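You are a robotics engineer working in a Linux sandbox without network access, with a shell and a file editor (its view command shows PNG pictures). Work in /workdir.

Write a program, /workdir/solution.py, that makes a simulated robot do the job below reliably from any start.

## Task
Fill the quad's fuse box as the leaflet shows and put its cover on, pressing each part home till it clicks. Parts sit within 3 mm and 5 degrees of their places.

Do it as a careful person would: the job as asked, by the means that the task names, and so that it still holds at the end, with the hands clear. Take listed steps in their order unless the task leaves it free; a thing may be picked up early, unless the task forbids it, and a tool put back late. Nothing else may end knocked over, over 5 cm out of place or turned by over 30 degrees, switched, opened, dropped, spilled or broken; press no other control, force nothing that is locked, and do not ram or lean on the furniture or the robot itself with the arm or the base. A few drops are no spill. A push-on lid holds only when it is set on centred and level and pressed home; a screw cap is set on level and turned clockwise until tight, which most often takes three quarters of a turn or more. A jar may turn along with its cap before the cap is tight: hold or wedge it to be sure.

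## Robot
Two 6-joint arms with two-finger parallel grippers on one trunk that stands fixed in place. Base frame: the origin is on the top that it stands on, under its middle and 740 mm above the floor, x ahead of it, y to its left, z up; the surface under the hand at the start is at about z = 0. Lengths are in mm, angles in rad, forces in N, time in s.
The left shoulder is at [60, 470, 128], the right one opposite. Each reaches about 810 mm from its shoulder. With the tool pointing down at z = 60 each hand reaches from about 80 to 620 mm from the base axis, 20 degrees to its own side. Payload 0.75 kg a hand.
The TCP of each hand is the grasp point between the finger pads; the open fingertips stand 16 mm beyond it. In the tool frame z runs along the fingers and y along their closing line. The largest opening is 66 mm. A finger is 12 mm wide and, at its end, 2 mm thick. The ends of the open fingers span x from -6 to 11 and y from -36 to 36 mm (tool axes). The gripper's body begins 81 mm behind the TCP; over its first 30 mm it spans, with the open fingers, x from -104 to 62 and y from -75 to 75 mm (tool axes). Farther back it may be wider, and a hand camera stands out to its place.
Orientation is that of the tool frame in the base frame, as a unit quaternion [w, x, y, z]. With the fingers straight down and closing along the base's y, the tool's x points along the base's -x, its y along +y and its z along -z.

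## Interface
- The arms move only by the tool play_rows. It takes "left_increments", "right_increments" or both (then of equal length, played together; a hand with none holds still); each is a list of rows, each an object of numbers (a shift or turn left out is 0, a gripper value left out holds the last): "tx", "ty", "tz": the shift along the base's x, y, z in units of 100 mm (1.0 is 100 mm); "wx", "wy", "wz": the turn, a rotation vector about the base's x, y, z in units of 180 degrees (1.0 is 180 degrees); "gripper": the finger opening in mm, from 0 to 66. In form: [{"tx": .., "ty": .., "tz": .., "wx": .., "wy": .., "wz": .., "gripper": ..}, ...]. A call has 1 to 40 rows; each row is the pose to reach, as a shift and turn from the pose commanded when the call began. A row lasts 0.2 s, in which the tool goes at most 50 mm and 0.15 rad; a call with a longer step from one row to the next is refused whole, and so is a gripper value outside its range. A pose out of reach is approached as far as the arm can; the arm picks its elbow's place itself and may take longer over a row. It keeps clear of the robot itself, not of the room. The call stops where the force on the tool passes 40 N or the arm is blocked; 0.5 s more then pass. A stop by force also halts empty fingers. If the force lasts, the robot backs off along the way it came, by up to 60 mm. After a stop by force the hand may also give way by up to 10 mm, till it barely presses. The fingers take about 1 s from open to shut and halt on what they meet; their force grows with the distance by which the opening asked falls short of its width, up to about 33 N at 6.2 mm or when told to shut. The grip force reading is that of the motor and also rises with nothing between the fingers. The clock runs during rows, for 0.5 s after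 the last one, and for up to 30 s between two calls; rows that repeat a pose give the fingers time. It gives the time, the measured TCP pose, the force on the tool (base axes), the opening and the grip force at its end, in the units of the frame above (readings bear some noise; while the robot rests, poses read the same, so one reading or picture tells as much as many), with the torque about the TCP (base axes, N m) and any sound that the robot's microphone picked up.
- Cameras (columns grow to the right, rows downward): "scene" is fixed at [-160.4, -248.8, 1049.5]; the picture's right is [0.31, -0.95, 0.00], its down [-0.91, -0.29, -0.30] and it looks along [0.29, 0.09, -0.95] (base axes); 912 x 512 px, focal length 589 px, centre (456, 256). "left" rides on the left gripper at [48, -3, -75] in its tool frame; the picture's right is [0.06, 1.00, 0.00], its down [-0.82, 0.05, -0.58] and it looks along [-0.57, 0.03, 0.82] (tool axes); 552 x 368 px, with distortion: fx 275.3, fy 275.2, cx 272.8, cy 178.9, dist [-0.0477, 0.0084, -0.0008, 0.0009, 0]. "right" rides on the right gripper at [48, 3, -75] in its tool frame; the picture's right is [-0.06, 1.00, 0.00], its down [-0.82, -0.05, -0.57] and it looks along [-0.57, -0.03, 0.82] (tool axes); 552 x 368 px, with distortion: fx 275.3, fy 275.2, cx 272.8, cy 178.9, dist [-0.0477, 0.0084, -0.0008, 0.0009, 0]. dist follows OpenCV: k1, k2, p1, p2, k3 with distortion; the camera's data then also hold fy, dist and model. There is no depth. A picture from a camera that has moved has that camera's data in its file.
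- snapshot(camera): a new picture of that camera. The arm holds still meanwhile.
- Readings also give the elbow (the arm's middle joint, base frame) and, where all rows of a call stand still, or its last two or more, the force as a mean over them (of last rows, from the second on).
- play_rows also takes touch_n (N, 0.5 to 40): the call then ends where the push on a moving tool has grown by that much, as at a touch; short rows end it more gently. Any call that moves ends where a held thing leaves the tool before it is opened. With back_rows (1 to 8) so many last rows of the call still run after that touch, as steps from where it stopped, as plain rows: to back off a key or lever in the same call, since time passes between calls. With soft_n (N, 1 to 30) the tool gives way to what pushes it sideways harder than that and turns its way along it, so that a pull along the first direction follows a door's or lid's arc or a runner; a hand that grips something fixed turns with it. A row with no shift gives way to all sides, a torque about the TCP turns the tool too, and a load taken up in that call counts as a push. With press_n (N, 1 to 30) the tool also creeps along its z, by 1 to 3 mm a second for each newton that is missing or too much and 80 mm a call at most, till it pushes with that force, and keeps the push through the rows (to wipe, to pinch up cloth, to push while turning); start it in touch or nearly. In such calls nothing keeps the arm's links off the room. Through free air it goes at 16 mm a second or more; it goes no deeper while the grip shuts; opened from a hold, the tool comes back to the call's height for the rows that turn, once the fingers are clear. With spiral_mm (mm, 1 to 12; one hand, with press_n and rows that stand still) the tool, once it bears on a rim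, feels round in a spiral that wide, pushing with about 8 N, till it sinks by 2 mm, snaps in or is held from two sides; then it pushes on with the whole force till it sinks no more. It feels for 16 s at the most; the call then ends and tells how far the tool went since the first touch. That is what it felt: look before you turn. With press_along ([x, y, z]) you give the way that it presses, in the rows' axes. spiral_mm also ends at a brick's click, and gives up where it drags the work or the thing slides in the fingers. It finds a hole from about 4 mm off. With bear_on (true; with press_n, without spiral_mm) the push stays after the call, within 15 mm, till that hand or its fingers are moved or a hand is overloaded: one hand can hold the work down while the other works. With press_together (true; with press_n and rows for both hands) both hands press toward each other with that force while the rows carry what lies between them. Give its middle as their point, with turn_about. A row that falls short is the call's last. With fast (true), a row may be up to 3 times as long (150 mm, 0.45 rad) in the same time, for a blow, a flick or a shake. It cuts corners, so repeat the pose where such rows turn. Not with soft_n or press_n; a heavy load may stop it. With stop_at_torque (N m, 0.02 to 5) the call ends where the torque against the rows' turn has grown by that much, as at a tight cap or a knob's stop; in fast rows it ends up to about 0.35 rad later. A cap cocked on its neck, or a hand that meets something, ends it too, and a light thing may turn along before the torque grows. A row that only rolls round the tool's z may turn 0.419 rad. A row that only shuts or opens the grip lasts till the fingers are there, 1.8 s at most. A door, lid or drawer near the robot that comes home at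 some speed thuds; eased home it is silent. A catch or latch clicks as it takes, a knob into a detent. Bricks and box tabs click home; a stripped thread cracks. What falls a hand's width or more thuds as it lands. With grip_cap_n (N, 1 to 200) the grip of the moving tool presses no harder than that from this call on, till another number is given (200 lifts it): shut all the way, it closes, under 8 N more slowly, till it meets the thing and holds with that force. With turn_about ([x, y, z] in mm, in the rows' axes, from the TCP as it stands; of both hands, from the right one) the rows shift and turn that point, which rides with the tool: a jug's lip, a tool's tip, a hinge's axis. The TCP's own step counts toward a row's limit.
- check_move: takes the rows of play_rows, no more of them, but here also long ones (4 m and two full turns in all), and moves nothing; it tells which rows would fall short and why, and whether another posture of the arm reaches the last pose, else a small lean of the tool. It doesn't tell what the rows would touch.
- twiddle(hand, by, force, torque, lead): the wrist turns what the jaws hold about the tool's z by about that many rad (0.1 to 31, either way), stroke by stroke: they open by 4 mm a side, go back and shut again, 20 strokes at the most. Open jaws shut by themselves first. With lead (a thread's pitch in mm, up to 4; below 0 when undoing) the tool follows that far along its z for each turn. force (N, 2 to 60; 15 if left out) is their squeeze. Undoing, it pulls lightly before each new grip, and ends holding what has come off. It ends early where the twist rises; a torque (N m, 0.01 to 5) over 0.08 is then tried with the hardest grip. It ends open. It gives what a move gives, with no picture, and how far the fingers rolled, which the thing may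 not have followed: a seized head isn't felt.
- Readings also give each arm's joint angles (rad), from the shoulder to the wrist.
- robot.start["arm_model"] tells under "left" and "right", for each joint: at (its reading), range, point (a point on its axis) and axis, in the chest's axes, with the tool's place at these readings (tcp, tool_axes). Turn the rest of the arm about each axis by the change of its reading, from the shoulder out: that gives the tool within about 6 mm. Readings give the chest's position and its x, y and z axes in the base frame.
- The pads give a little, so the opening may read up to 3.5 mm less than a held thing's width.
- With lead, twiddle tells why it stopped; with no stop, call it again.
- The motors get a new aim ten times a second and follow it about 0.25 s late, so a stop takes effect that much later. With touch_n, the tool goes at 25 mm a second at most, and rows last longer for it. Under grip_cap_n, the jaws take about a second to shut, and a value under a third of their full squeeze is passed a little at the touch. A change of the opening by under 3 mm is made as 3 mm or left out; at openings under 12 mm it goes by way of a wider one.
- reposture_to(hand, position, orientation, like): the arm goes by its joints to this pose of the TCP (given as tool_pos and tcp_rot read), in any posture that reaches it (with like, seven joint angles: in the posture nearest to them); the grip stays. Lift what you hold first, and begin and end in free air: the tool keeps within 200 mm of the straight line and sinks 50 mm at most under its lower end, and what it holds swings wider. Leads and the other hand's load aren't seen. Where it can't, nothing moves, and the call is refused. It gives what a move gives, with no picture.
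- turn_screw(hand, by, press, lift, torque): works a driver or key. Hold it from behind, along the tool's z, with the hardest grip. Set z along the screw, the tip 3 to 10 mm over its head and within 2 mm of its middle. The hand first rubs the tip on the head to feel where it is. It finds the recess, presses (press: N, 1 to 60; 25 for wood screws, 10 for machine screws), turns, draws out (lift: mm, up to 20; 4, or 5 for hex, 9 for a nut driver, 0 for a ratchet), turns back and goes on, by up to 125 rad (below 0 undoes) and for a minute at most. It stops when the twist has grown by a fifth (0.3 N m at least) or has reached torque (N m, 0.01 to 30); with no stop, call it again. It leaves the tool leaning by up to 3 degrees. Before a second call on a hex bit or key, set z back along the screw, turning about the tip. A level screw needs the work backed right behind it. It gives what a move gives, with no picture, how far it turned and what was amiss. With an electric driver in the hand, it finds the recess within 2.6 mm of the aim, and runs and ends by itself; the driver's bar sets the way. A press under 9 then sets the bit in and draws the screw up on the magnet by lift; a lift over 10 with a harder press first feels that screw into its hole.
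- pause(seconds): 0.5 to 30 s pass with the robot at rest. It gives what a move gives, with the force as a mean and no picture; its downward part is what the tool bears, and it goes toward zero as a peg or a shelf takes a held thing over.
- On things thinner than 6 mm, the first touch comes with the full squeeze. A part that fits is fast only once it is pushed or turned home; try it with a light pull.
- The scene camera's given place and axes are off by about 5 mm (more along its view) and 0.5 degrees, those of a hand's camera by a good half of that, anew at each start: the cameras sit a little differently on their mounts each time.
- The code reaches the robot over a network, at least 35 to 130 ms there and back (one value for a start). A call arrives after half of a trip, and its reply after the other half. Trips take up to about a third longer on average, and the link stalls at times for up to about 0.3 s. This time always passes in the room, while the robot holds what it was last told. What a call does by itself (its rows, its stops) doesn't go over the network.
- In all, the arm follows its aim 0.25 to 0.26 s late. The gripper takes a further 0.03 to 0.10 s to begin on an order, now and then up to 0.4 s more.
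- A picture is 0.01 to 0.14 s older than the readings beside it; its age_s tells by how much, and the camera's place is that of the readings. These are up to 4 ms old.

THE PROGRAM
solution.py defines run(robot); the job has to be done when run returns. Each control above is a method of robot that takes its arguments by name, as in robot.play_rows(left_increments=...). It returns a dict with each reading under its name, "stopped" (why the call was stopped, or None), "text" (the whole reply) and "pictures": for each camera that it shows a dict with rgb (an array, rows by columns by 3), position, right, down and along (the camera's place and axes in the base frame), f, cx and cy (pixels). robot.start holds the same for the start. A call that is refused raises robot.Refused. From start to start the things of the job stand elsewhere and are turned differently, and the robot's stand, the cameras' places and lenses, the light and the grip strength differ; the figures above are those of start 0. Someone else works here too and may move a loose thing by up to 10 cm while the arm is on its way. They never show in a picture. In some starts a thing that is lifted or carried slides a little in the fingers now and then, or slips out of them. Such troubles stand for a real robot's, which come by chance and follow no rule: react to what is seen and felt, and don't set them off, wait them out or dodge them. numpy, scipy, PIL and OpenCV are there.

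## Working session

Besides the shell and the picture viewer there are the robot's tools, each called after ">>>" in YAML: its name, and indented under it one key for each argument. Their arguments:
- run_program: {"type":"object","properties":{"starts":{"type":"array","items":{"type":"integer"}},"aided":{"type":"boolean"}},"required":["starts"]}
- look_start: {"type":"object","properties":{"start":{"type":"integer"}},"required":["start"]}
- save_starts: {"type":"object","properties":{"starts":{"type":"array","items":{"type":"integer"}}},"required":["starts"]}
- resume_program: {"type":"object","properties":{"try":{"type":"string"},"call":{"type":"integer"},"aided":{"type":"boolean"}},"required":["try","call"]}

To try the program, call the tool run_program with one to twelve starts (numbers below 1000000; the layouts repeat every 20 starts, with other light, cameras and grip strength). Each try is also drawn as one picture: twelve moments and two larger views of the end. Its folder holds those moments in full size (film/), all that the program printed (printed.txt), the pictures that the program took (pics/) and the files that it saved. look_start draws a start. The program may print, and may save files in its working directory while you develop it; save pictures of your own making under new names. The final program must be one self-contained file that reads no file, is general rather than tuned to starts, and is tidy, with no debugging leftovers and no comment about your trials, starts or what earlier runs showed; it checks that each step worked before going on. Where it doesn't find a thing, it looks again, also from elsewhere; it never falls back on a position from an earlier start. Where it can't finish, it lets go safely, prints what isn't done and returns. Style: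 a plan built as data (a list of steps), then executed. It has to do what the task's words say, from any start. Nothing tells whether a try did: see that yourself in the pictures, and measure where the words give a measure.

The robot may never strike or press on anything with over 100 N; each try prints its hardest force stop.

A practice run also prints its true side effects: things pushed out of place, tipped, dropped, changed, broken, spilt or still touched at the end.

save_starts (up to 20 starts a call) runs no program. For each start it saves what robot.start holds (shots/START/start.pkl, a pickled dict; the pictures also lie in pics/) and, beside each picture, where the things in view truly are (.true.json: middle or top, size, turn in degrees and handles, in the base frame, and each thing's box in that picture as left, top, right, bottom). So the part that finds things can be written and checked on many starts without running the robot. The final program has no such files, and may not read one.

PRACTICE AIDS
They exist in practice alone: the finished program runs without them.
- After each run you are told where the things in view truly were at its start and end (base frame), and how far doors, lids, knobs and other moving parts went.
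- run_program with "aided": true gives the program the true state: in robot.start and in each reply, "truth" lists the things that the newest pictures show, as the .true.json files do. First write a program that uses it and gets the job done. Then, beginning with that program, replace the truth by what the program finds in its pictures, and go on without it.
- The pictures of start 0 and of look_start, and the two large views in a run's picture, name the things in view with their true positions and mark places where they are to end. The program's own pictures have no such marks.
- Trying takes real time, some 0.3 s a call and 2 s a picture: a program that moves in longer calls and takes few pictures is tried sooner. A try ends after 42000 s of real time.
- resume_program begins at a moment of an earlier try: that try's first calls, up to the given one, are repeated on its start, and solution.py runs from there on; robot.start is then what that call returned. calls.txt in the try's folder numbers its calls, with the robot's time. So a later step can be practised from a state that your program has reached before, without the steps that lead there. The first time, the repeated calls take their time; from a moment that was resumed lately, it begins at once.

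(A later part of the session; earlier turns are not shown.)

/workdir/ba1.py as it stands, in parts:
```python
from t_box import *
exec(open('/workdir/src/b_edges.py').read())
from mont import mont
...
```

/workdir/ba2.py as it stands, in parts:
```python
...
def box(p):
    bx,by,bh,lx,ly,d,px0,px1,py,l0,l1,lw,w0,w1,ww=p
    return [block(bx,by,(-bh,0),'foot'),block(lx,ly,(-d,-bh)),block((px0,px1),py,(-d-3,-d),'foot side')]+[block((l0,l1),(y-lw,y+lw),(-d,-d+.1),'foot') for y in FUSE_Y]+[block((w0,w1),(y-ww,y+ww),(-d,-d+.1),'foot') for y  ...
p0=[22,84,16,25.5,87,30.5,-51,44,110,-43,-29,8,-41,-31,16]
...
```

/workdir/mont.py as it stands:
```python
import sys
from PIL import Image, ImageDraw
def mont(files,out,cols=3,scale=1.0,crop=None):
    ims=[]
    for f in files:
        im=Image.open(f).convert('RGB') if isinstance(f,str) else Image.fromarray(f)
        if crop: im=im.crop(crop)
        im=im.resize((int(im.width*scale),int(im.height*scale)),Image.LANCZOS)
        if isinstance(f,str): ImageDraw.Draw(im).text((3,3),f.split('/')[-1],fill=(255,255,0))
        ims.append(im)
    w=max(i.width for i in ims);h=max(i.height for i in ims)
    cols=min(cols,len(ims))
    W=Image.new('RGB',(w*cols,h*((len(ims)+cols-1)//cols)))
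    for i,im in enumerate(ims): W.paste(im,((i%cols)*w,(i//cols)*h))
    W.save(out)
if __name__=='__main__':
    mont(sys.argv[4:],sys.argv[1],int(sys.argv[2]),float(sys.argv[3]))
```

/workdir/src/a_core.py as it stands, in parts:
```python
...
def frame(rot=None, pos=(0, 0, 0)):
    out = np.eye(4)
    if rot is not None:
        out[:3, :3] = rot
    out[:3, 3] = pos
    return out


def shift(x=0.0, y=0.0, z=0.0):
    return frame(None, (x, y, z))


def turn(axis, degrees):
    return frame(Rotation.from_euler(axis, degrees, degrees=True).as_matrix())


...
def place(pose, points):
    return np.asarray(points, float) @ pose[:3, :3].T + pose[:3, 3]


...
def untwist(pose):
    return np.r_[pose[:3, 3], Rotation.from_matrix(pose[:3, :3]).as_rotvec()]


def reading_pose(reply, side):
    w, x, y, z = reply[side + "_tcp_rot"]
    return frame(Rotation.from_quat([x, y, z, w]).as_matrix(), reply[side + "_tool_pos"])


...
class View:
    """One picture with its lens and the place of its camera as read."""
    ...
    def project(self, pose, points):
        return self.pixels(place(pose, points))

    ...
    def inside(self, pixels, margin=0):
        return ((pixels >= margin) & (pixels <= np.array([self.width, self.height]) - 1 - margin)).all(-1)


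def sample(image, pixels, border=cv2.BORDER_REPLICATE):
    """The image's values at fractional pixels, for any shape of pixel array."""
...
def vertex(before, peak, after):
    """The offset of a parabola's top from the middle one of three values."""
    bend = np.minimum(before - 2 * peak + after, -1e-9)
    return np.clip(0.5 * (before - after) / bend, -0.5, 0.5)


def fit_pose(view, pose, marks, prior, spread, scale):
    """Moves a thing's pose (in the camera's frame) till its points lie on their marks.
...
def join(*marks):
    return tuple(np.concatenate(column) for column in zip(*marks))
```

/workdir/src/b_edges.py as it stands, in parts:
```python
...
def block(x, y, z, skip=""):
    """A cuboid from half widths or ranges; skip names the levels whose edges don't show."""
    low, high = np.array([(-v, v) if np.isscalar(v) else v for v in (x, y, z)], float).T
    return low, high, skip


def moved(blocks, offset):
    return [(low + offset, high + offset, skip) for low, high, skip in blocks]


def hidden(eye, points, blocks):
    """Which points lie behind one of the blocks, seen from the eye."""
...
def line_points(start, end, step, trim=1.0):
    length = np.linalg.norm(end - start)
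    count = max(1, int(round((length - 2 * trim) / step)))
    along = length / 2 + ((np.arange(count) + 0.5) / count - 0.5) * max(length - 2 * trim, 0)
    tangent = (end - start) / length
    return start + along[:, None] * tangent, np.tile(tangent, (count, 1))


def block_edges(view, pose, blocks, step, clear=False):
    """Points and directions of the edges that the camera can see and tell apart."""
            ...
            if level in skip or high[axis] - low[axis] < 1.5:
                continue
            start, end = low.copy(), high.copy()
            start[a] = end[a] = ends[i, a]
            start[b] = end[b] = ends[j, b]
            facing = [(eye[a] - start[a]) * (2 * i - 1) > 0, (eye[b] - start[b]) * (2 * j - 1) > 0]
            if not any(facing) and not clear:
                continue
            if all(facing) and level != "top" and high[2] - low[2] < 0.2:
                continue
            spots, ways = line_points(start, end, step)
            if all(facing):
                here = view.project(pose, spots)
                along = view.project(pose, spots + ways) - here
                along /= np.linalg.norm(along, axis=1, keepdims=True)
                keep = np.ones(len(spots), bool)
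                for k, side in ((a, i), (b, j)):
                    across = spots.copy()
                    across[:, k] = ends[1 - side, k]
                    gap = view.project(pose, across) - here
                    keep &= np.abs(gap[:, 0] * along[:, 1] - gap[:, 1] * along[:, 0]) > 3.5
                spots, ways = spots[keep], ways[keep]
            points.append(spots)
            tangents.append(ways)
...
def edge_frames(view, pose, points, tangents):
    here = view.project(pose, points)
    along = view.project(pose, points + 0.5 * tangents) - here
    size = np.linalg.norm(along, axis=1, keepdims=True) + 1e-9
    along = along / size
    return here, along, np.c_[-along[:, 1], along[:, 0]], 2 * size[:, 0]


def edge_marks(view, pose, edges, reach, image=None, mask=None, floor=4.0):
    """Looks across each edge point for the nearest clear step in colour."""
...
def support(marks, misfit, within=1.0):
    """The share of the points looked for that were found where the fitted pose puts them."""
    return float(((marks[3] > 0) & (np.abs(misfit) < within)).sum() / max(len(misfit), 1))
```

View /workdir/v/a.png

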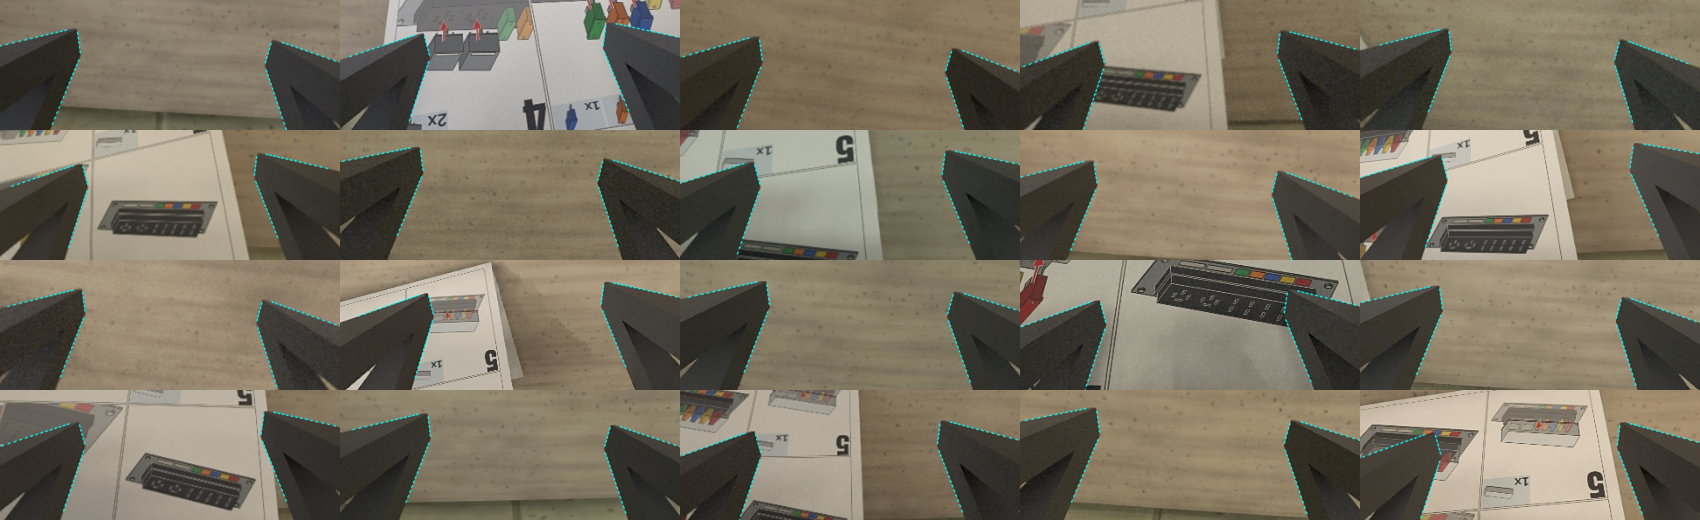

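```bash
cd /workdir; python3 - <<'E'
import re
s=open('src/b_edges.py').read()
s=s.replace("along /= np.linalg.norm(along, axis=1, keepdims=True)\n","along /= np.linalg.norm(along, axis=1, keepdims=True) + 1e-9\n")
s=s.replace("""            if all(facing) and level != "top" and high[2] - low[2] < 0.2:
                continue
""","")
open('src/b_edges.py','w').write(s)
E
cat > src/c_shapes.py <<'E'


# ---------------------------------------------------------------- the things' shapes

# The box's frame lies in the middle of its top, with the label row on its -x side.
COLOURS = ("red", "yellow", "blue", "orange", "green")
FUSE_WAYS = (71.0, 53.0, 35.0, 17.0, -1.0)
RELAY_WAYS = (-29.0, -63.0)
LEDGE, PLATE, BOX_HEIGHT, RACK_HEIGHT = 18.0, 30.0, 33.0, 19.0
RELAY_PINS = ((-7.95, 0, 4.6, 2.05), (0, 8.4, 4.6, 2.05), (0, -8.4, 4.6, 2.05), (8.55, 0, 2.05, 4.6))
SLOTS = np.array([(x, y, 5.4, 2.05) for y in FUSE_WAYS for x in (-8.5, 8.5)]
                 + [(x, y + dy, a, b) for y in RELAY_WAYS for x, dy, a, b in RELAY_PINS])
BOX = ([block(22, 84, (-LEDGE, 0), "foot"), block(24.8, 86.5, (-PLATE, -LEDGE), "top side")]
       + [block((-41.7, -28), (y - 8, y + 8), (-PLATE, 0.1 - PLATE), "foot") for y in FUSE_WAYS]
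       + [block((-39.8, -29.9), (y - 15.5, y + 15.5), (-PLATE, 0.1 - PLATE), "foot") for y in RELAY_WAYS])

# A part's frame lies in the middle of its body's underside, so that it meets the way's when home.
FUSE = [block(14.55, 4.4, (18.9, 21.4), "foot side"), block(14.4, 3.35, (0, 18.9), "top")]
BLADES = [block((x - 4, x + 4), 0.4, (-12.7, 0), "top") for x in (-8.5, 8.5)]
RELAY = [block(13.65, 13.65, (2.5, 24.8)), block(14, 14, (0, 2.5), "top side foot")]
FUSE_RACK, RACK_PLACES = block(24, 116, (-RACK_HEIGHT, 0), "foot side"), (-100, -60, -20, 20, 60, 100)
RELAY_RACK, RELAY_PLACES = block(24, 51, (-RACK_HEIGHT, 0), "foot side"), (-29, 29)

# The middle between the fingertips' ends, in the tool's frame.
TIP = shift(3.65, 0, 16.2)
DOWN = frame(np.diag([-1.0, 1.0, -1.0]))


def finger_outline(side, opening):
    """Tip corners and a far point on each long edge of a finger, in the frame of the tips."""
    points = np.array([(11.05, 14.7, -30.2), (4.95, 1.9, 0), (4.95, -0.1, 0), (-4.95, -0.1, 0), (-15.75, 2.9, -30.2)])
    points[:, 1] = side * (points[:, 1] + opening / 2)
    return points


def finger_mask(view, tips, opening, grow=3):
    mask = np.zeros((view.height, view.width), np.float32)
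    for side in (-1, 1):
        outer, a, b, c, inner = finger_outline(side, opening)
        line = np.array([a + 1.6 * (outer - a), outer, (a + outer) / 2, a, b, c, inner, c + 1.8 * (inner - c)])
        pixels = view.project(tips, line)
        edge = 0 if side < 0 else view.width
        corners = np.r_[pixels, [(pixels[-1, 0], view.height), (edge, view.height), (edge, pixels[0, 1])]]
        cv2.fillPoly(mask, [np.round(corners).astype(np.int32)], 1.0)
    return cv2.dilate(mask, np.ones((2 * grow + 1, 2 * grow + 1), np.uint8))


def grid_of(*axes):
    """All offsets on a grid; each axis is given as its reach and its step."""
    values = [np.arange(-int(reach / step), int(reach / step) + 1) * float(step) for reach, step in axes]
    return np.stack(np.meshgrid(*values, indexing="ij"), -1).reshape(-1, len(axes))


def find_fingers(view, guess, opening):
    """The frame of the fingertips as this camera sees it, and how well it fits."""
    lines, signs = [], []
    for side in (-1, 1):
        outer, a, b, c, inner = finger_outline(side, opening)
        for start, end, sign in ((b, c, 1), (a, outer, -1), (c, inner, 1)):
            lines.append(line_points(start, start + 0.9 * (end - start), 2.0, 1.2))
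            signs += [sign * side] * len(lines[-1][0])
    edges = join(*lines)
    outward = 2 * edge_frames(view, guess, *edges)[2] * np.array(signs)[:, None]
    light = np.log(cv2.GaussianBlur(view.rgb.mean(2), (0, 0), 1.2) + 10)
    offsets = grid_of((11, 0.8), (8, 0.8), (13, 1))
    pixels = view.project(guess, edges[0] + offsets[:, None])
    score = np.minimum(sample(light, pixels + outward) - sample(light, pixels - outward), 0.5).sum(1)
    pose = guess @ shift(*offsets[score.argmax()])
    for reach in (4, 2):
        marks = edge_marks(view, pose, edges, reach, floor=2.5)
        pose, misfit, _ = fit_pose(view, pose, marks, guess, [6, 6, 6, 0.003, 0.003, 0.003], reach / 3)
    return pose, support(marks, misfit, 0.7)


def slot_marks(view, pose, reach, blocks, mask):
    """Finds the brass rim of each free slot near the place where the box's pose puts it."""
    light = view.rgb[..., 0] * 0.7 + view.rgb[..., 1] * 0.3
    eye, found = inv(pose)[:3, 3], []

    def window(half):
        return np.stack(np.meshgrid(np.arange(-half[0], half[0] + 0.1, 0.5),
                                    np.arange(-half[1], half[1] + 0.1, 0.5)), -1)

    def patch(local, size, soft):
        return np.prod(special.erf((size - local) / soft) + special.erf((size + local) / soft), -1) / 4

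    for x, y, a, b in SLOTS:
        corners = np.array([(x + i * (a + 0.8), y + j * (b + 0.8), 0) for i in (-1, 0, 1) for j in (-1, 1)])
        if hidden(eye, corners, blocks).any() or sample(mask, view.project(pose, corners)).max() > 0.5:
            continue
        centre, along_x, along_y = view.project(pose, [(x, y, 0), (x + 1, y, 0), (x, y + 1, 0)])
        stretch = np.c_[along_x - centre, along_y - centre]
        half = np.ceil(np.abs(stretch) @ [a + 1.3, b + 1.3] + 1).astype(int)
        if not view.inside(np.array([centre - half, centre + half])).all() or abs(np.linalg.det(stretch)) < 0.3:
            continue
        back = np.linalg.inv(stretch)
        local, soft, size = window(half) @ back.T, 1.06 * np.linalg.norm(back, axis=1), np.array([a, b])
        template = (patch(local, size, soft) - 1.65 * patch(local, size - 1.05, soft)).astype(np.float32)
        score = cv2.matchTemplate(sample(light, centre + window(half + reach)), template, cv2.TM_CCOEFF_NORMED)
        i, j = np.add(np.unravel_index(score[1:-1, 1:-1].argmax(), np.subtract(score.shape, 2)), 1)
        if score[i, j] > 0.6:
            top = np.array([j + vertex(*score[i, j - 1:j + 2]), i + vertex(*score[i - 1:i + 2, j])])
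            found.append((x, y, 0, *(centre + top / 2 - reach), 6 * score[i, j] ** 4))
    found = np.repeat(np.array(found).reshape(-1, 6), 2, 0)
    return found[:, :3], found[:, 3:5], np.tile(np.eye(2), (len(found) // 2, 1)), found[:, 5]


def slide(view, pose, edges, offsets, mask, yaws=(0,)):
    """Tries the pose at all these offsets and turns, and keeps the one with most edge under its outline."""
    smooth = cv2.GaussianBlur(view.rgb, (0, 0), 1.4)
    dx, dy = cv2.Sobel(smooth, -1, 1, 0) / 8, cv2.Sobel(smooth, -1, 0, 1) / 8
    tensor = np.stack([(dx * dx).sum(2), (dx * dy).sum(2), (dy * dy).sum(2)], -1) * (1 - mask[..., None])
    best = (-np.inf, pose)
    for yaw in yaws:
        turned = turn("z", yaw)
        normal = edge_frames(view, pose @ turned, *edges)[2]
        across = np.c_[normal[:, 0] ** 2, 2 * normal[:, 0] * normal[:, 1], normal[:, 1] ** 2]
        for part in np.array_split(offsets, 1 + len(offsets) * len(normal) // 400000):
            values = sample(tensor, view.project(pose, place(turned, edges[0]) + part[:, None]), cv2.BORDER_CONSTANT)
            steep = np.sqrt(np.maximum(2 * (values * across).sum(-1) - values[..., 0] - values[..., 2], 0))
            score = np.minimum(steep, 8).sum(1)
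            if score.max() > best[0]:
                best = (score.max(), pose @ shift(*part[score.argmax()]) @ turned)
    return best[1]


def track(view, pose, blocks, mask, spread, reaches=(5, 3, 2), step=2.5, slots=False, prior=None):
    """Fits a shape to a picture, from a pose that is a few pixels off. Gives its support and spread too."""
    prior = pose if prior is None else prior
    for reach in reaches:
        marks = edge_marks(view, pose, block_edges(view, pose, blocks, step), reach, mask=mask)
        if slots:
            marks = join(marks, slot_marks(view, pose, reach, blocks, mask))
        pose, misfit, doubt = fit_pose(view, pose, marks, prior, spread, reach / 3)
    return pose, support(marks, misfit), doubt


def shade(view, pose, blocks, grow=2):
    """A mask of what these blocks cover."""
    mask = np.zeros((view.height, view.width), np.float32)
    for low, high, _ in blocks:
        pixels = view.project(pose, list(itertools.product(*zip(low, high))))
        cv2.fillConvexPoly(mask, cv2.convexHull(np.round(pixels).astype(np.int32)), 1.0)
    return cv2.dilate(mask, np.ones((2 * grow + 1, 2 * grow + 1), np.uint8))
E
cat > src/d_arm.py <<'E'


# ---------------------------------------------------------------- the arms

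class Hand:
    """One arm, steered in joint space so that the friction's dead band can be allowed for.

    All poses are in the frame of the readings; `tips` is where the hand's camera sees the
    fingertips in the tool's frame, so that fingers and things share the camera's errors.
    """

    def __init__(self, robot, side):
        self.robot, self.side, self.reply = robot, side, robot.start
        model = robot.start["arm_model"][side]
        chest = frame(np.array(robot.start["chest axes"]).T, robot.start["chest position"])
        self.used = [i for i, axis in enumerate(model["axis"]) if np.linalg.norm(axis) > 0.5]
        axes = np.array(model["axis"])[self.used] @ chest[:3, :3].T
        self.axes = axes / np.linalg.norm(axes, axis=1, keepdims=True)
        self.pivots = place(chest, np.array(model["point"])[self.used])
        self.zero = np.array(model["at"])[self.used]
        self.rest = chest @ frame(Rotation.from_matrix(np.array(model["tool_axes"]).T).as_matrix(), model["tcp"])
        self.shoulder = self.pivots[1]
        self.tips = TIP
        self.lag = np.zeros(6)
        self.band_gain = np.ones(6)
        self.take(robot.start)

    def take(self, reply):
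        self.reply = reply
        self.pose = reading_pose(reply, self.side)
        self.opening = reply[self.side + "_opening"]
        self.force = np.array(reply[self.side + "_force"], float)
        angles = np.array(reply[self.side + "_joint angles"])[self.used]
        self.joints = self.solve(self.pose, angles)

    def chain(self, joints):
        """The tool's pose at these joint angles and its Jacobian."""
        pose, lines = np.eye(4), []
        turns = Rotation.from_rotvec(self.axes * (joints - self.zero)[:, None]).as_matrix()
        for axis, pivot, rot in zip(self.axes, self.pivots, turns):
            lines.append((pose[:3, :3] @ axis, place(pose, pivot)))
            pose = pose @ frame(rot, pivot - rot @ pivot)
        pose = pose @ self.rest
        axes, pivots = np.array(lines).transpose(1, 0, 2)
        return pose, np.c_[np.cross(axes, pose[:3, 3] - pivots), axes].T

    def solve(self, pose, joints):
        scale = np.array([1, 1, 1, 200, 200, 200])
        for _ in range(30):
            now, jacobian = self.chain(joints)
            error, jacobian = between(now, pose) * scale, jacobian * scale[:, None]
            if np.abs(error).max() < 0.005:
                break
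            step = np.linalg.solve(jacobian.T @ jacobian + 4 * np.eye(6), jacobian.T @ error)
            joints = joints + step / max(1, np.abs(step).max() / 0.3)
        return joints

    def band(self, joints):
        """How far each joint stays behind its command."""
        wrist = place(self.chain(joints)[0], (0, 0, -150))
        reach = np.linalg.norm((wrist - self.shoulder)[:2])
        return self.band_gain * np.array([3, 5 + 0.03 * reach, 7.5, 2.3, 4.5, 3.5]) / 1000

    def play(self, commands, grip=None, **options):
        """Plays joint commands as rows, and keeps count of how far each joint trails."""
        before, origin = self.joints, self.chain(self.joints + self.lag)[0]
        rows, last = [], np.zeros(6)
        for command in commands:
            goal = between(origin, self.chain(command)[0])
            count = int(max(np.linalg.norm((goal - last)[:3]) / 48, np.linalg.norm((goal - last)[3:]) / 0.14)) + 1
            for part in np.arange(1, count + 1) / count:
                values = (last + part * (goal - last)) / ([100] * 3 + [np.pi] * 3)
                rows.append(dict(zip(("tx", "ty", "tz", "wx", "wy", "wz"), values.tolist())))
            last = goal
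        if grip is not None:
            rows[0]["gripper"] = float(grip)
        self.take(self.robot.play_rows(**{self.side + "_increments": rows}, **options))
        self.lag = commands[-1] - self.joints
        if self.reply["stopped"]:
            self.lag = np.zeros(6)
        return self.joints - before

    def follow(self, poses, grip=None, **options):
        """Takes the tool through these poses, each joint led by its dead band."""
        joints, command, commands = self.joints, self.joints + self.lag, []
        for pose in poses:
            goal = self.solve(pose, joints)
            moving = np.abs(goal - joints) > 0.0004
            command = np.where(moving, goal + np.sign(goal - joints) * self.band(goal), command)
            joints = np.where(moving, goal, joints)
            commands.append(command)
        self.play(commands, grip, **options)
        band = self.band(self.joints)
        self.lag = np.clip(self.lag, -band, band)

    def move(self, goal, grip=None, pace=35.0, **options):
        """A straight move that eases in and out."""
        start, way = self.pose, between(self.pose, goal)
        count = min(30, int(np.ceil(1.5 * max(np.linalg.norm(way[:3]) / pace, np.linalg.norm(way[3:]) / 0.11))) + 1)
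        parts = np.arange(1, count + 1) / count
        self.follow([advanced(start, way * part ** 2 * (3 - 2 * part)) for part in parts], grip, **options)

    def grip(self, opening, **options):
        self.play([self.joints + self.lag], opening, **options)

    def look(self):
        view = View(self.robot.snapshot(camera=self.side)["pictures"][self.side])
        view.tool = inv(view.pose) @ self.pose
        view.mask = finger_mask(view, view.tool @ self.tips, self.opening)
        return view


def between(start, goal):
    """The shift and the turn, in the base's axes, that lead from one pose to another."""
    return np.r_[goal[:3, 3] - start[:3, 3], Rotation.from_matrix(goal[:3, :3] @ start[:3, :3].T).as_rotvec()]


def advanced(pose, way):
    return frame(Rotation.from_rotvec(way[3:]).as_matrix() @ pose[:3, :3], pose[:3, 3] + way[:3])
E
cat > dbg.py <<'E'


import pickle, os
np.set_printoptions(precision=2,suppress=True,linewidth=220)
class Rec:
    def __init__(s,robot): s.r=robot; s.start=robot.start; s.Refused=robot.Refused; s.log=[]
    def __getattr__(s,n):
        def f(**k):
            r=getattr(s.r,n)(**k); s.log.append((n,k,r)); return r
        return f
    def save(s): pickle.dump((s.start,s.log),open('log.pkl','wb'))
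def draw(view,items,name,s=2):
    im=cv2.resize((255*(view.rgb/255.)**.75).astype(np.uint8),None,fx=s,fy=s,interpolation=cv2.INTER_CUBIC)
    for k,(pose,blocks) in enumerate(items):
        edges=block_edges(view,pose,blocks,2.5) if isinstance(blocks,list) else blocks
        here,al,n,_=edge_frames(view,pose,*edges)
        for p,a in zip(here,al):
            if abs(p).max()<2000: cv2.line(im,tuple((((p-a*1.+.5)*s-.5)*16).astype(int).tolist()),tuple((((p+a*1.+.5)*s-.5)*16).astype(int).tolist()),[(0,255,255),(255,0,255),(255,255,255)][k%3],1,cv2.LINE_AA,4)
    if name: cv2.imwrite(name+'.png',im[...,::-1])
    return im
def pd(T):
    u=untwist(T); return np.r_[u[:3],np.degrees(u[3:])]
E
cat > p3.py <<'E'
def settle(h,goal,tol=.4,n=6,tag=''):
    for i in range(n):
        h.move(goal); e=between(goal,h.pose); print('  settle',tag,e[:3],np.degrees(e[3:]),h.force,h.reply['stopped'])
        if np.linalg.norm(e[:2])<tol and abs(e[2])<1.2: break
def run(robot):
    robot=Rec(robot)
    try: job(robot)
    finally: robot.save()
def job(robot):
    t={t['name']:t['centre'] for t in robot.start['truth']}
    o=np.array(t['blue maxi fuse'])-[128,260,23]
    L,R=Hand(robot,'left'),Hand(robot,'right')
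    v=L.look(); P,s=find_fingers(v,v.tool@TIP,L.opening); L.tips=inv(v.tool)@P; print('fingers',pd(L.tips),s)
    R.move(shift(250,-400,290)@DOWN)
    lean=15 if o[0]<50 else 32
    G=shift(0,0,8)@turn('x',-lean)@turn('z',-90)@DOWN
    rack=shift(*(o+[128,160,19])); box=shift(*(o+[128,-100,33])); left=list(RACK_PLACES); done=[]
    for k,(y,way) in enumerate(((-20,71),(-60,53))):
        shape=[FUSE_RACK]+sum([moved(FUSE,[0,p,0]) for p in left],[])
        L.move(rack@shift(0,y,70)@G@inv(L.tips),44)
        for z in (45,20,0):
            settle(L,rack@shift(0,y,z)@G@inv(L.tips),1 if z else .5,tag='rack')
            v=L.look(); P=inv(v.pose)@rack
            if z==45: P=slide(v,P,block_edges(v,P,shape,4),grid_of((15,1.2),(15,1.2),(12,1.5)),v.mask)
            P,s,sd=track(v,P,shape,v.mask,[5,5,5,.05,.05,.05]); print('rack',pd(inv(rack)@v.pose@P),s,sd); rack=v.pose@P; draw(v,[(P,shape)],f'd{k}_rack{z}')
        L.grip(0); print(L.reply['text'] if k==0 else '',L.opening)
        v=L.look(); H=inv(v.pose)@rack@shift(0,y,0); H,s,sd=track(v,H,FUSE,v.mask,[2,2,2,.05,.05,.05]); held=inv(v.tool)@H; print('held',pd(G@inv(L.tips)@held),s,sd); draw(v,[(H,FUSE)],f'd{k}_held0')
        for z in (5,15,60):
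            L.move(rack@shift(0,y,z)@inv(held),pace=15); print('lift',L.force,L.opening,L.reply['stopped'],pd(inv(rack)@L.pose@held))
        left.remove(y)
        L.move(box@shift(0,way,55)@inv(held))
        bshape=BOX+sum([moved(FUSE,[0,p,0]) for p in done],[])
        def see(tag,coarse=False):
            nonlocal box,held
            v=L.look(); H,s,sd=track(v,v.tool@held,FUSE+BLADES,v.mask,[2,2,2,.05,.05,.05],step=2); held=inv(v.tool)@H; print(tag,'held',pd(G@inv(L.tips)@held),round(s,2),sd[:3],np.degrees(sd[3:]))
            m=np.maximum(v.mask,shade(v,H,FUSE+BLADES)); P=inv(v.pose)@box
            if coarse: P=slide(v,P,block_edges(v,P,bshape,5),grid_of((18,1.2),(18,1.2),(12,1.5)),m,(-3,0,3))
            P,s,sd=track(v,P,bshape,m,[5,5,5,.05,.05,.05],step=4,slots=True); print(tag,'box',pd(inv(box)@v.pose@P),round(s,2),sd[:3],np.degrees(sd[3:]),'PART',pd(shift(0,-way,0)@inv(P)@H)); box=v.pose@P
            draw(v,[(P,bshape),(H,FUSE+BLADES)],f'd{k}_{tag}')
        see('a',True)
        settle(L,box@shift(0,way,25)@inv(held),1); see('b')
        settle(L,box@shift(0,way,16)@inv(held),.3); see('c')
        start=L.pose
        for i in range(14):
            before=L.joints+L.lag
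            if i<3: L.move(box@shift(0,way,12-4*i)@inv(held))
            else:
                c=L.chain(before)[0]; L.play([L.solve(advanced(c,np.r_[-3*box[:3,2],0,0,0]),before)]*3)
            print('push',i,pd(shift(0,-way,0)@inv(box)@L.pose@held),L.force,L.reply['left_torque'],(L.lag*1000).round(),L.reply['stopped'],[(a,b) for a,b in L.reply.items() if 'sound' in a or 'heard' in a])
            if i%2==0: see(f'p{i:02d}')
            if L.force[2]>28 or L.reply['stopped']: break
        print(L.reply['text'])
        L.lag=L.lag; L.play([L.joints]*2); L.grip(40); 
        L.move(advanced(L.pose,np.r_[0,0,50,0,0,0])); L.look(); done.append(way)
E
cat src/[a-d]_*.py dbg.py p3.py > solution.py
```

```text
(no output)
```

>>> run_program:
  starts: [0]
  aided: true

```text
start 0: the program ran to its end; ended at 117 s after 115 calls; force stops 0; side effects: none; picture: runs/004_start0/film.png
truly, at the start (base frame, mm): yellow maxi fuse middle [128.0, 100.0, 23.0], turned -90.0 degrees; green maxi fuse middle [128.0, 220.0, 23.0], turned -90.0 degrees; orange maxi fuse middle [128.0, 60.0, 23.0], turned -90.0 degrees; red maxi fuse middle [128.0, 140.0, 23.0], turned -90.0 degrees; blue maxi fuse middle [128.0, 260.0, 23.0], turned -90.0 degrees; cube relay middle [103.0, -281.0, 26.0], turned -90.0 degrees; cube relay middle [103.0, -339.0, 26.0], turned -90.0 degrees; clear fuse cover middle [194.0, -312.0, 23.0], turned -105.0 degrees; fuse box leaflet middle [396.0, -359.0, 133.0], turned -79.0 degrees; white maxi fuse middle [128.0, 180.0, 23.0], turned -90.0 degrees; flashlight middle [438.0, 485.0, 22.0], turned -35.0 degrees
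truly, at the end (base frame, mm): yellow maxi fuse middle [128.0, -47.0, 38.0], turned -90.0 degrees; green maxi fuse middle [128.0, 220.0, 23.0], turned -90.0 degrees; orange maxi fuse middle [128.0, 60.0, 23.0], turned -90.0 degrees; red maxi fuse middle [129.0, -29.0, 38.0], turned -90.0 degrees; blue maxi fuse middle [128.0, 260.0, 23.0], turned -90.0 degrees; cube relay middle [103.0, -281.0, 26.0], turned -90.0 degrees; cube relay middle [103.0, -339.0, 26.0], turned -90.0 degrees; clear fuse cover middle [194.0, -312.0, 23.0], turned -105.0 degrees; white maxi fuse middle [128.0, 180.0, 23.0], turned -90.0 degrees; fuse box leaflet middle [396.0, -359.0, 133.0], turned -79.0 degrees
2.19 -1.82] 0.55 [0.24 0.27 0.31] [0.25 1.35 1.38]
p04 box [ 0.32  0.16  0.11  0.02  0.05 -0.01] 0.96 [0.02 0.05 0.05] [0.03 0.06 0.02] PART [-0.42 -0.78  4.02 -1.58  2.63 -2.18]
push 5 [-0.21 -0.54  2.62 -1.67  2.73 -2.03] [-1.2  1.5 13.7] [0.18, 0.1, 0.0] [-1. 30.  4. -3. -6. -3.] None []
push 6 [-0.1  -0.57  0.51 -1.91  2.63 -2.11] [ 0.   1.2 11.8] [0.17, 0.0, 0.02] [-1. 34.  0. -3. -2. -1.] None [('heard', 'snap')]
p06 held [ 0.57 -2.67 -1.   -1.68  1.18 -1.01] 0.65 [0.13 0.22 0.27] [0.18 0.99 0.94]
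p06 box [ 0.   -0.35 -0.08 -0.   -0.17  0.08] 0.93 [0.02 0.05 0.05] [0.03 0.07 0.02] PART [ 0.29 -1.75 -0.18 -2.13  1.8  -1.37]
push 7 [ 0.38 -1.99 -0.87 -2.21  1.87 -1.38] [-1.1  3.8 20.5] [0.33, -0.06, 0.0] [ 0. 37.  3. -5. -7.  0.] None []
push 8 [ 0.35 -2.36 -1.16 -2.37  1.71 -1.37] [-0.8  6.6 22.3] [0.32, -0.08, 0.03] [-1. 42.  4. -1. -9. -3.] None []
p08 held [ 0.37 -4.16 -2.17 -1.34  0.77 -1.14] 0.69 [0.12 0.22 0.26] [0.18 0.97 0.93]
p08 box [-0.   -0.16 -0.07 -0.01 -0.01  0.02] 0.92 [0.02 0.04 0.05] [0.03 0.07 0.02] PART [ 0.16 -3.71 -2.24 -2.02  1.32 -1.52]
push 9 [-0.06 -4.31 -2.62 -2.26  1.37 -1.78] [-1.6  7.1 25.1] [0.27, -0.09, -0.06] [ -0.  46.   6.  -5. -11.   3.] None []
push 10 [ 0.18 -5.21 -2.89 -2.51  1.3  -1.61] [-1.5  8.5 28. ] [0.29, -0.01, -0.06] [ -0.  50.   9.  -3. -13.  -1.] None []
p10 held [ 0.32 -3.07 -1.86  1.57 -0.31  0.27] 0.68 [0.15 0.24 0.25] [0.19 0.91 0.98]
p10 box [ 0.1   0.31 -0.14  0.01  0.02  0.01] 0.92 [0.02 0.04 0.05] [0.03 0.06 0.02] PART [ 0.06 -4.41 -2.46  0.39  0.2  -0.21]
push 11 [ 0.07 -5.03 -2.54  0.07  0.18 -0.38] [-1.4  9.1 32.1] [0.3, -0.01, -0.08] [  0.  55.   9.  -5. -13.   3.] None []
t: 112.8
left_tool_pos: [131.9, -43.2, 56.8]
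left_tcp_rot: [0.078, 0.703, 0.699, -0.109]
left_force: [-1.4, 9.1, 32.1]
left_mean force: [-1.55, 9.63, 30.89]
left_torque: [0.3, -0.01, -0.08]
left_opening: 28.0
left_grasp_force: 33.1
left_joint angles: [1.398, 0.482, 0.0, 1.491, 0.11, 0.92, -0.236]
left_elbow: [93.1, 281.0, 365.9]
right_tool_pos: [246.1, -401.1, 292.5]
right_tcp_rot: [0.001, -0.001, 1.0, -0.002]
right_force: [0.2, 0.8, 0.0]
right_mean force: [0.12, 0.14, 0.11]
right_torque: [-0.02, -0.04, 0.01]
right_opening: 65.9
right_grasp_force: 0.1
right_joint angles: [0.358, -0.504, 0.0, 1.831, -0.003, 1.815, 0.356]
right_elbow: [-26.9, -502.1, 418.9]
left joints allow a turn about the tool's z of: [2.793, -3.142]
chest position: [-0.1, 0.1, 128.0]
chest axes: [[1.0, 0.0, 0.0001], [0.0, 1.0, 0.0], [-0.0001, 0.0, 1.0]]
```

```bash
cd /workdir; grep -vE "^(left|right|chest|t:)" runs/004_start0/printed.txt | cut -c1-170 | head -62; cd runs/004_start0; python3 - <<'E'
import sys; sys.path.insert(0,'/workdir')
from mont import mont
mont(['d0_rack20.png','d0_held0.png','d0_a.png','d0_c.png','d0_p02.png','d0_p06.png','d1_c.png','d1_p04.png','d1_p10.png'],'/workdir/v/a.png',3,1,(280,0,840,440))
E
```

```text
fingers [ 4.96  0.11 10.5  -0.   -0.12  0.16] 1.0
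  settle rack [-0.91  1.99 -1.62] [ 0.42  0.27 -0.28] [ 0.7 -0.5  1.9] None
  settle rack [-0.41 -0.71 -0.32] [-0.07 -0.19  0.03] [ 0.9 -0.3 -0.7] None
rack [0.66 8.   5.18 1.11 1.4  0.18] 1.0 [0.03 0.06 0.1  0.   0.   0.  ]
  settle rack [0.1  2.45 1.14] [ 0.05 -0.14  0.31] [-0.8  0.   3.4] None
  settle rack [-0.4   1.05 -2.86] [0.44 0.41 0.08] [-1.6  3.3  0. ] None
  settle rack [-0.2  -0.65 -1.76] [0.2  0.32 0.09] [ 0.4 -0.2 -3.5] None
  settle rack [-0.5   0.85 -1.06] [ 0.2  -0.24 -0.5 ] [ 2.5 -2.5 -0.8] None
rack [ 0.58 -0.79  0.33 -0.09  0.07  0.02] 0.9575971731448764 [0.02 0.05 0.07 0.   0.   0.  ]
  settle rack [1.27 1.53 0.9 ] [ 0.05 -0.51 -0.17] [ 0.  -0.7  1.6] None
  settle rack [-0.13  0.63 -1.2 ] [0.05 0.17 0.08] [-1.8  3.2  0.2] None
  settle rack [-0.63 -0.47 -0.2 ] [-0.11  0.33  0.06] [ 0.5  0.3 -2.8] None
  settle rack [-0.23 -0.47  0.1 ] [-0.03 -0.07  0.11] [ 0.8 -1.1 -2. ] None
  settle rack [-0.53  3.23 -1.9 ] [ 0.21 -0.01 -0.07] [ 1.1 -2.5 -2.1] None
  settle rack [-1.63  0.63 -0.8 ] [0.37 0.03 0.25] [-0.6  2.4  0.7] None
rack [ 0.85 -0.31 -0.3   0.03 -0.02  0.11] 0.9572953736654805 [0.01 0.03 0.04 0.   0.   0.  ]
held [ 1.27 -1.47  0.18 -1.25 -0.33  0.12] 0.9393939393939394 [2.   0.22 0.29 0.   0.02 0.02]
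lift [ 1.  -1.6 -4.2] 28.0 None [ -0.22 -20.17   3.58  -0.1   -0.01  -0.16]
lift [-0.5  0.3 -2.4] 28.0 None [ -1.06 -19.6   15.16   0.06   0.15  -0.18]
lift [ 0.4 -1.1 -2.7] 28.0 None [ -1.06 -20.68  60.61   0.3    0.25  -0.03]
a held [ 0.01 -2.01  0.2  -0.62 -3.13  2.44] 1.0 [0.16 0.19 0.25] [0.23 0.88 0.83]
a box [ 1.52  9.24  4.04  1.36  1.75 -0.25] 0.84 [0.03 0.08 0.12] [0.06 0.1  0.03] PART [-3.28 -8.07 43.39  0.2  -4.77  2.59]
  settle  [ 0.76  0.95 -6.05] [ 0.8   0.01 -0.14] [ 0.1 -0.6  2.1] None
  settle  [-1.04  0.55 -6.55] [0.65 0.37 0.15] [ 1.1 -3.2 -0.5] None
  settle  [ 1.06 -0.65 -0.75] [ 0.07  0.11 -0.04] [ 0.2 -0.9 -2.5] None
  settle  [-0.04 -0.25  0.75] [-0.17 -0.14 -0.08] [ 1.6 -4.3  0. ] None
b held [-0.39 -0.9   0.95 -0.76 -1.32  1.  ] 1.0 [0.14 0.16 0.21] [0.21 0.81 0.76]
b box [ 0.07 -1.17  0.9  -0.3   0.16 -0.1 ] 0.97 [0.03 0.05 0.08] [0.04 0.08 0.02] PART [-0.59  1.87 26.   -0.01  1.52 -1.41]
  settle  [-0.9   1.06  3.21] [-0.26  0.    0.1 ] [-0.5  0.5  1. ] None
  settle  [-0.5   0.76 -1.29] [ 0.05 -0.02 -0.07] [-0.8  3.6  0. ] None
  settle  [ 0.7  -0.04 -1.39] [ 0.14 -0.09  0.02] [-0.3  4.  -0.6] None
  settle  [ 0.3   1.66 -2.39] [ 0.54  0.13 -0.18] [ 1.7 -3.4 -1.9] None
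  settle  [-0.9  -1.74  0.91] [-0.11 -0.05 -0.3 ] [-0.1 -0.1 -1.6] None
  settle  [ 0.7  -1.14  1.11] [-0.36 -0.1  -0.13] [ 0.1 -5.1 -1.2] None
c held [-0.19 -0.9   0.85 -1.01 -1.48  1.32] 0.88 [0.17 0.19 0.25] [0.22 0.91 0.84]
c box [ 0.66 -0.09 -0.78  0.08  0.01  0.09] 0.97 [0.03 0.05 0.07] [0.04 0.08 0.02] PART [ 0.36 -1.12 17.72 -0.69 -0.27  0.1 ]
push 0 [-0.16  2.13 13.46  0.06  0.17  0.37] [-0.7  0.9  3.7] [0.03, -0.04, 0.01] [-2. 19. -0.  1.  3. -4.] None []
p00 held [ 0.27 -0.81  1.07 -0.97 -1.89  1.65] 0.86 [0.15 0.16 0.21] [0.21 0.83 0.8 ]
p00 box [ 0.29 -0.33  0.26 -0.05 -0.02  0.02] 0.97 [0.03 0.05 0.07] [0.04 0.08 0.03] PART [ 0.05  2.53 13.48  0.15 -0.22  0.67]
push 1 [ 0.67 -0.01  9.74 -0.09  0.16  0.46] [-1.   5.2  3.1] [0.16, 0.04, 0.04] [-1. 19. -6.  1. -4. -4.] None []
push 2 [ 0.88  0.03  5.93 -0.34 -0.11  0.25] [-0.3  2.9 10.8] [0.2, 0.05, 0.27] [ 3. 19.  4. -1. -0. -4.] None []
p02 held [-0.03 -0.75  1.15 -0.66 -1.61  1.87] 0.76 [0.14 0.17 0.22] [0.22 0.96 0.92]
p02 box [ 0.11  0.13  0.06 -0.05  0.06  0.  ] 0.96 [0.02 0.05 0.06] [0.04 0.08 0.02] PART [ 0.48 -0.04  6.03  0.02  0.11  0.47]
push 3 [ 0.49 -0.04  5.83  0.02  0.11  0.47] [-0.1  5.1 13. ] [0.32, 0.08, 0.24] [ 3. 23.  8. -0. -8. -5.] None []
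push 4 [ 0.5  -0.82  4.23 -0.14 -0.05  0.49] [ 0.   5.3 13.5] [0.36, 0.05, 0.22] [ 2. 24. 10.  3. -8. -8.] None []
p04 held [-0.1   0.46  1.81  0.01 -1.68  1.86] 0.73 [0.09 0.19 0.24] [0.23 0.74 0.72]
p04 box [ 0.01  0.12 -0.19  0.01 -0.03  0.02] 0.99 [0.02 0.05 0.06] [0.04 0.08 0.02] PART [ 0.48  0.27  5.07  0.52 -0.1   0.45]
push 5 [ 0.61 -0.17  1.99  0.6  -0.18  0.47] [ 0.2  6.3 14.6] [0.34, 0.0, 0.13] [  1.  23.  13.   5. -10. -10.] None [('heard', 'snap')]
push 6 [ 0.48 -0.8   1.47  0.2  -0.31  0.16] [ 0.3  7.6 19.7] [0.36, -0.14, 0.13] [ 1. 28. 11.  5. -7. -4.] None []
p06 held [ 0.19  0.65  1.52  2.38 -1.37  1.89] 0.72 [0.11 0.17 0.2 ] [0.22 0.75 0.81]
p06 box [ 0.4  -0.44 -0.    0.02 -0.03  0.  ] 0.98 [0.02 0.05 0.05] [0.04 0.08 0.02] PART [ 0.38 -0.18  1.16  2.55  0.    0.15]
push 7 [ 0.17 -0.66  0.85  2.3   0.08  0.06] [-0.8 10.  23.4] [0.39, -0.13, 0.14] [ 2. 33. 12.  2. -9. -1.] None []
push 8 [ 0.21 -0.8   0.63  1.89 -0.01 -0.01] [-0.4 11.4 27. ] [0.38, -0.15, 0.14] [ 2. 41.  8.  1. -6.  1.] None []
p08 held [ 0.32  1.02  1.41  4.57 -1.64  1.86] 0.65 [0.13 0.18 0.19] [0.23 0.89 1.01]
p08 box [-0.07  0.22 -0.1  -0.01 -0.04  0.01] 0.97 [0.02 0.05 0.05] [0.04 0.08 0.02] PART [ 0.43 -0.65  0.61  4.08 -0.28 -0.08]
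push 9 [ 0.4  -0.68  0.51  4.   -0.2  -0.09] [-1.1 14.  29.4] [0.44, -0.1, 0.15] [  3.  46.  10.  -1. -12.   2.] None []
  settle rack [-1.15  1.67  2.8 ] [-0.64 -0.32 -0.2 ] [ 0.7 -0.2  1.9] None
  settle rack [-1.35  1.77 -2.3 ] [ 0.17  0.18 -0.19] [-1.5  3.1 -1.3] None
  settle rack [-0.15  0.47 -1.  ] [0.09 0.15 0.22] [ 0.4  3.5 -1. ] None
rack [-1.36  1.33  1.11 -0.    0.   -0.26] 1.0 [0.06 0.07 0.17 0.   0.   0.  ]
  settle rack [-1.21 -0.99  1.71] [-0.06 -0.09 -0.06] [-0.2 -0.3  1.9] None
  settle rack [-1.01  0.41 -1.19] [-0.15 -0.22 -0.45] [-0.5 -0.4  2.5] None
```

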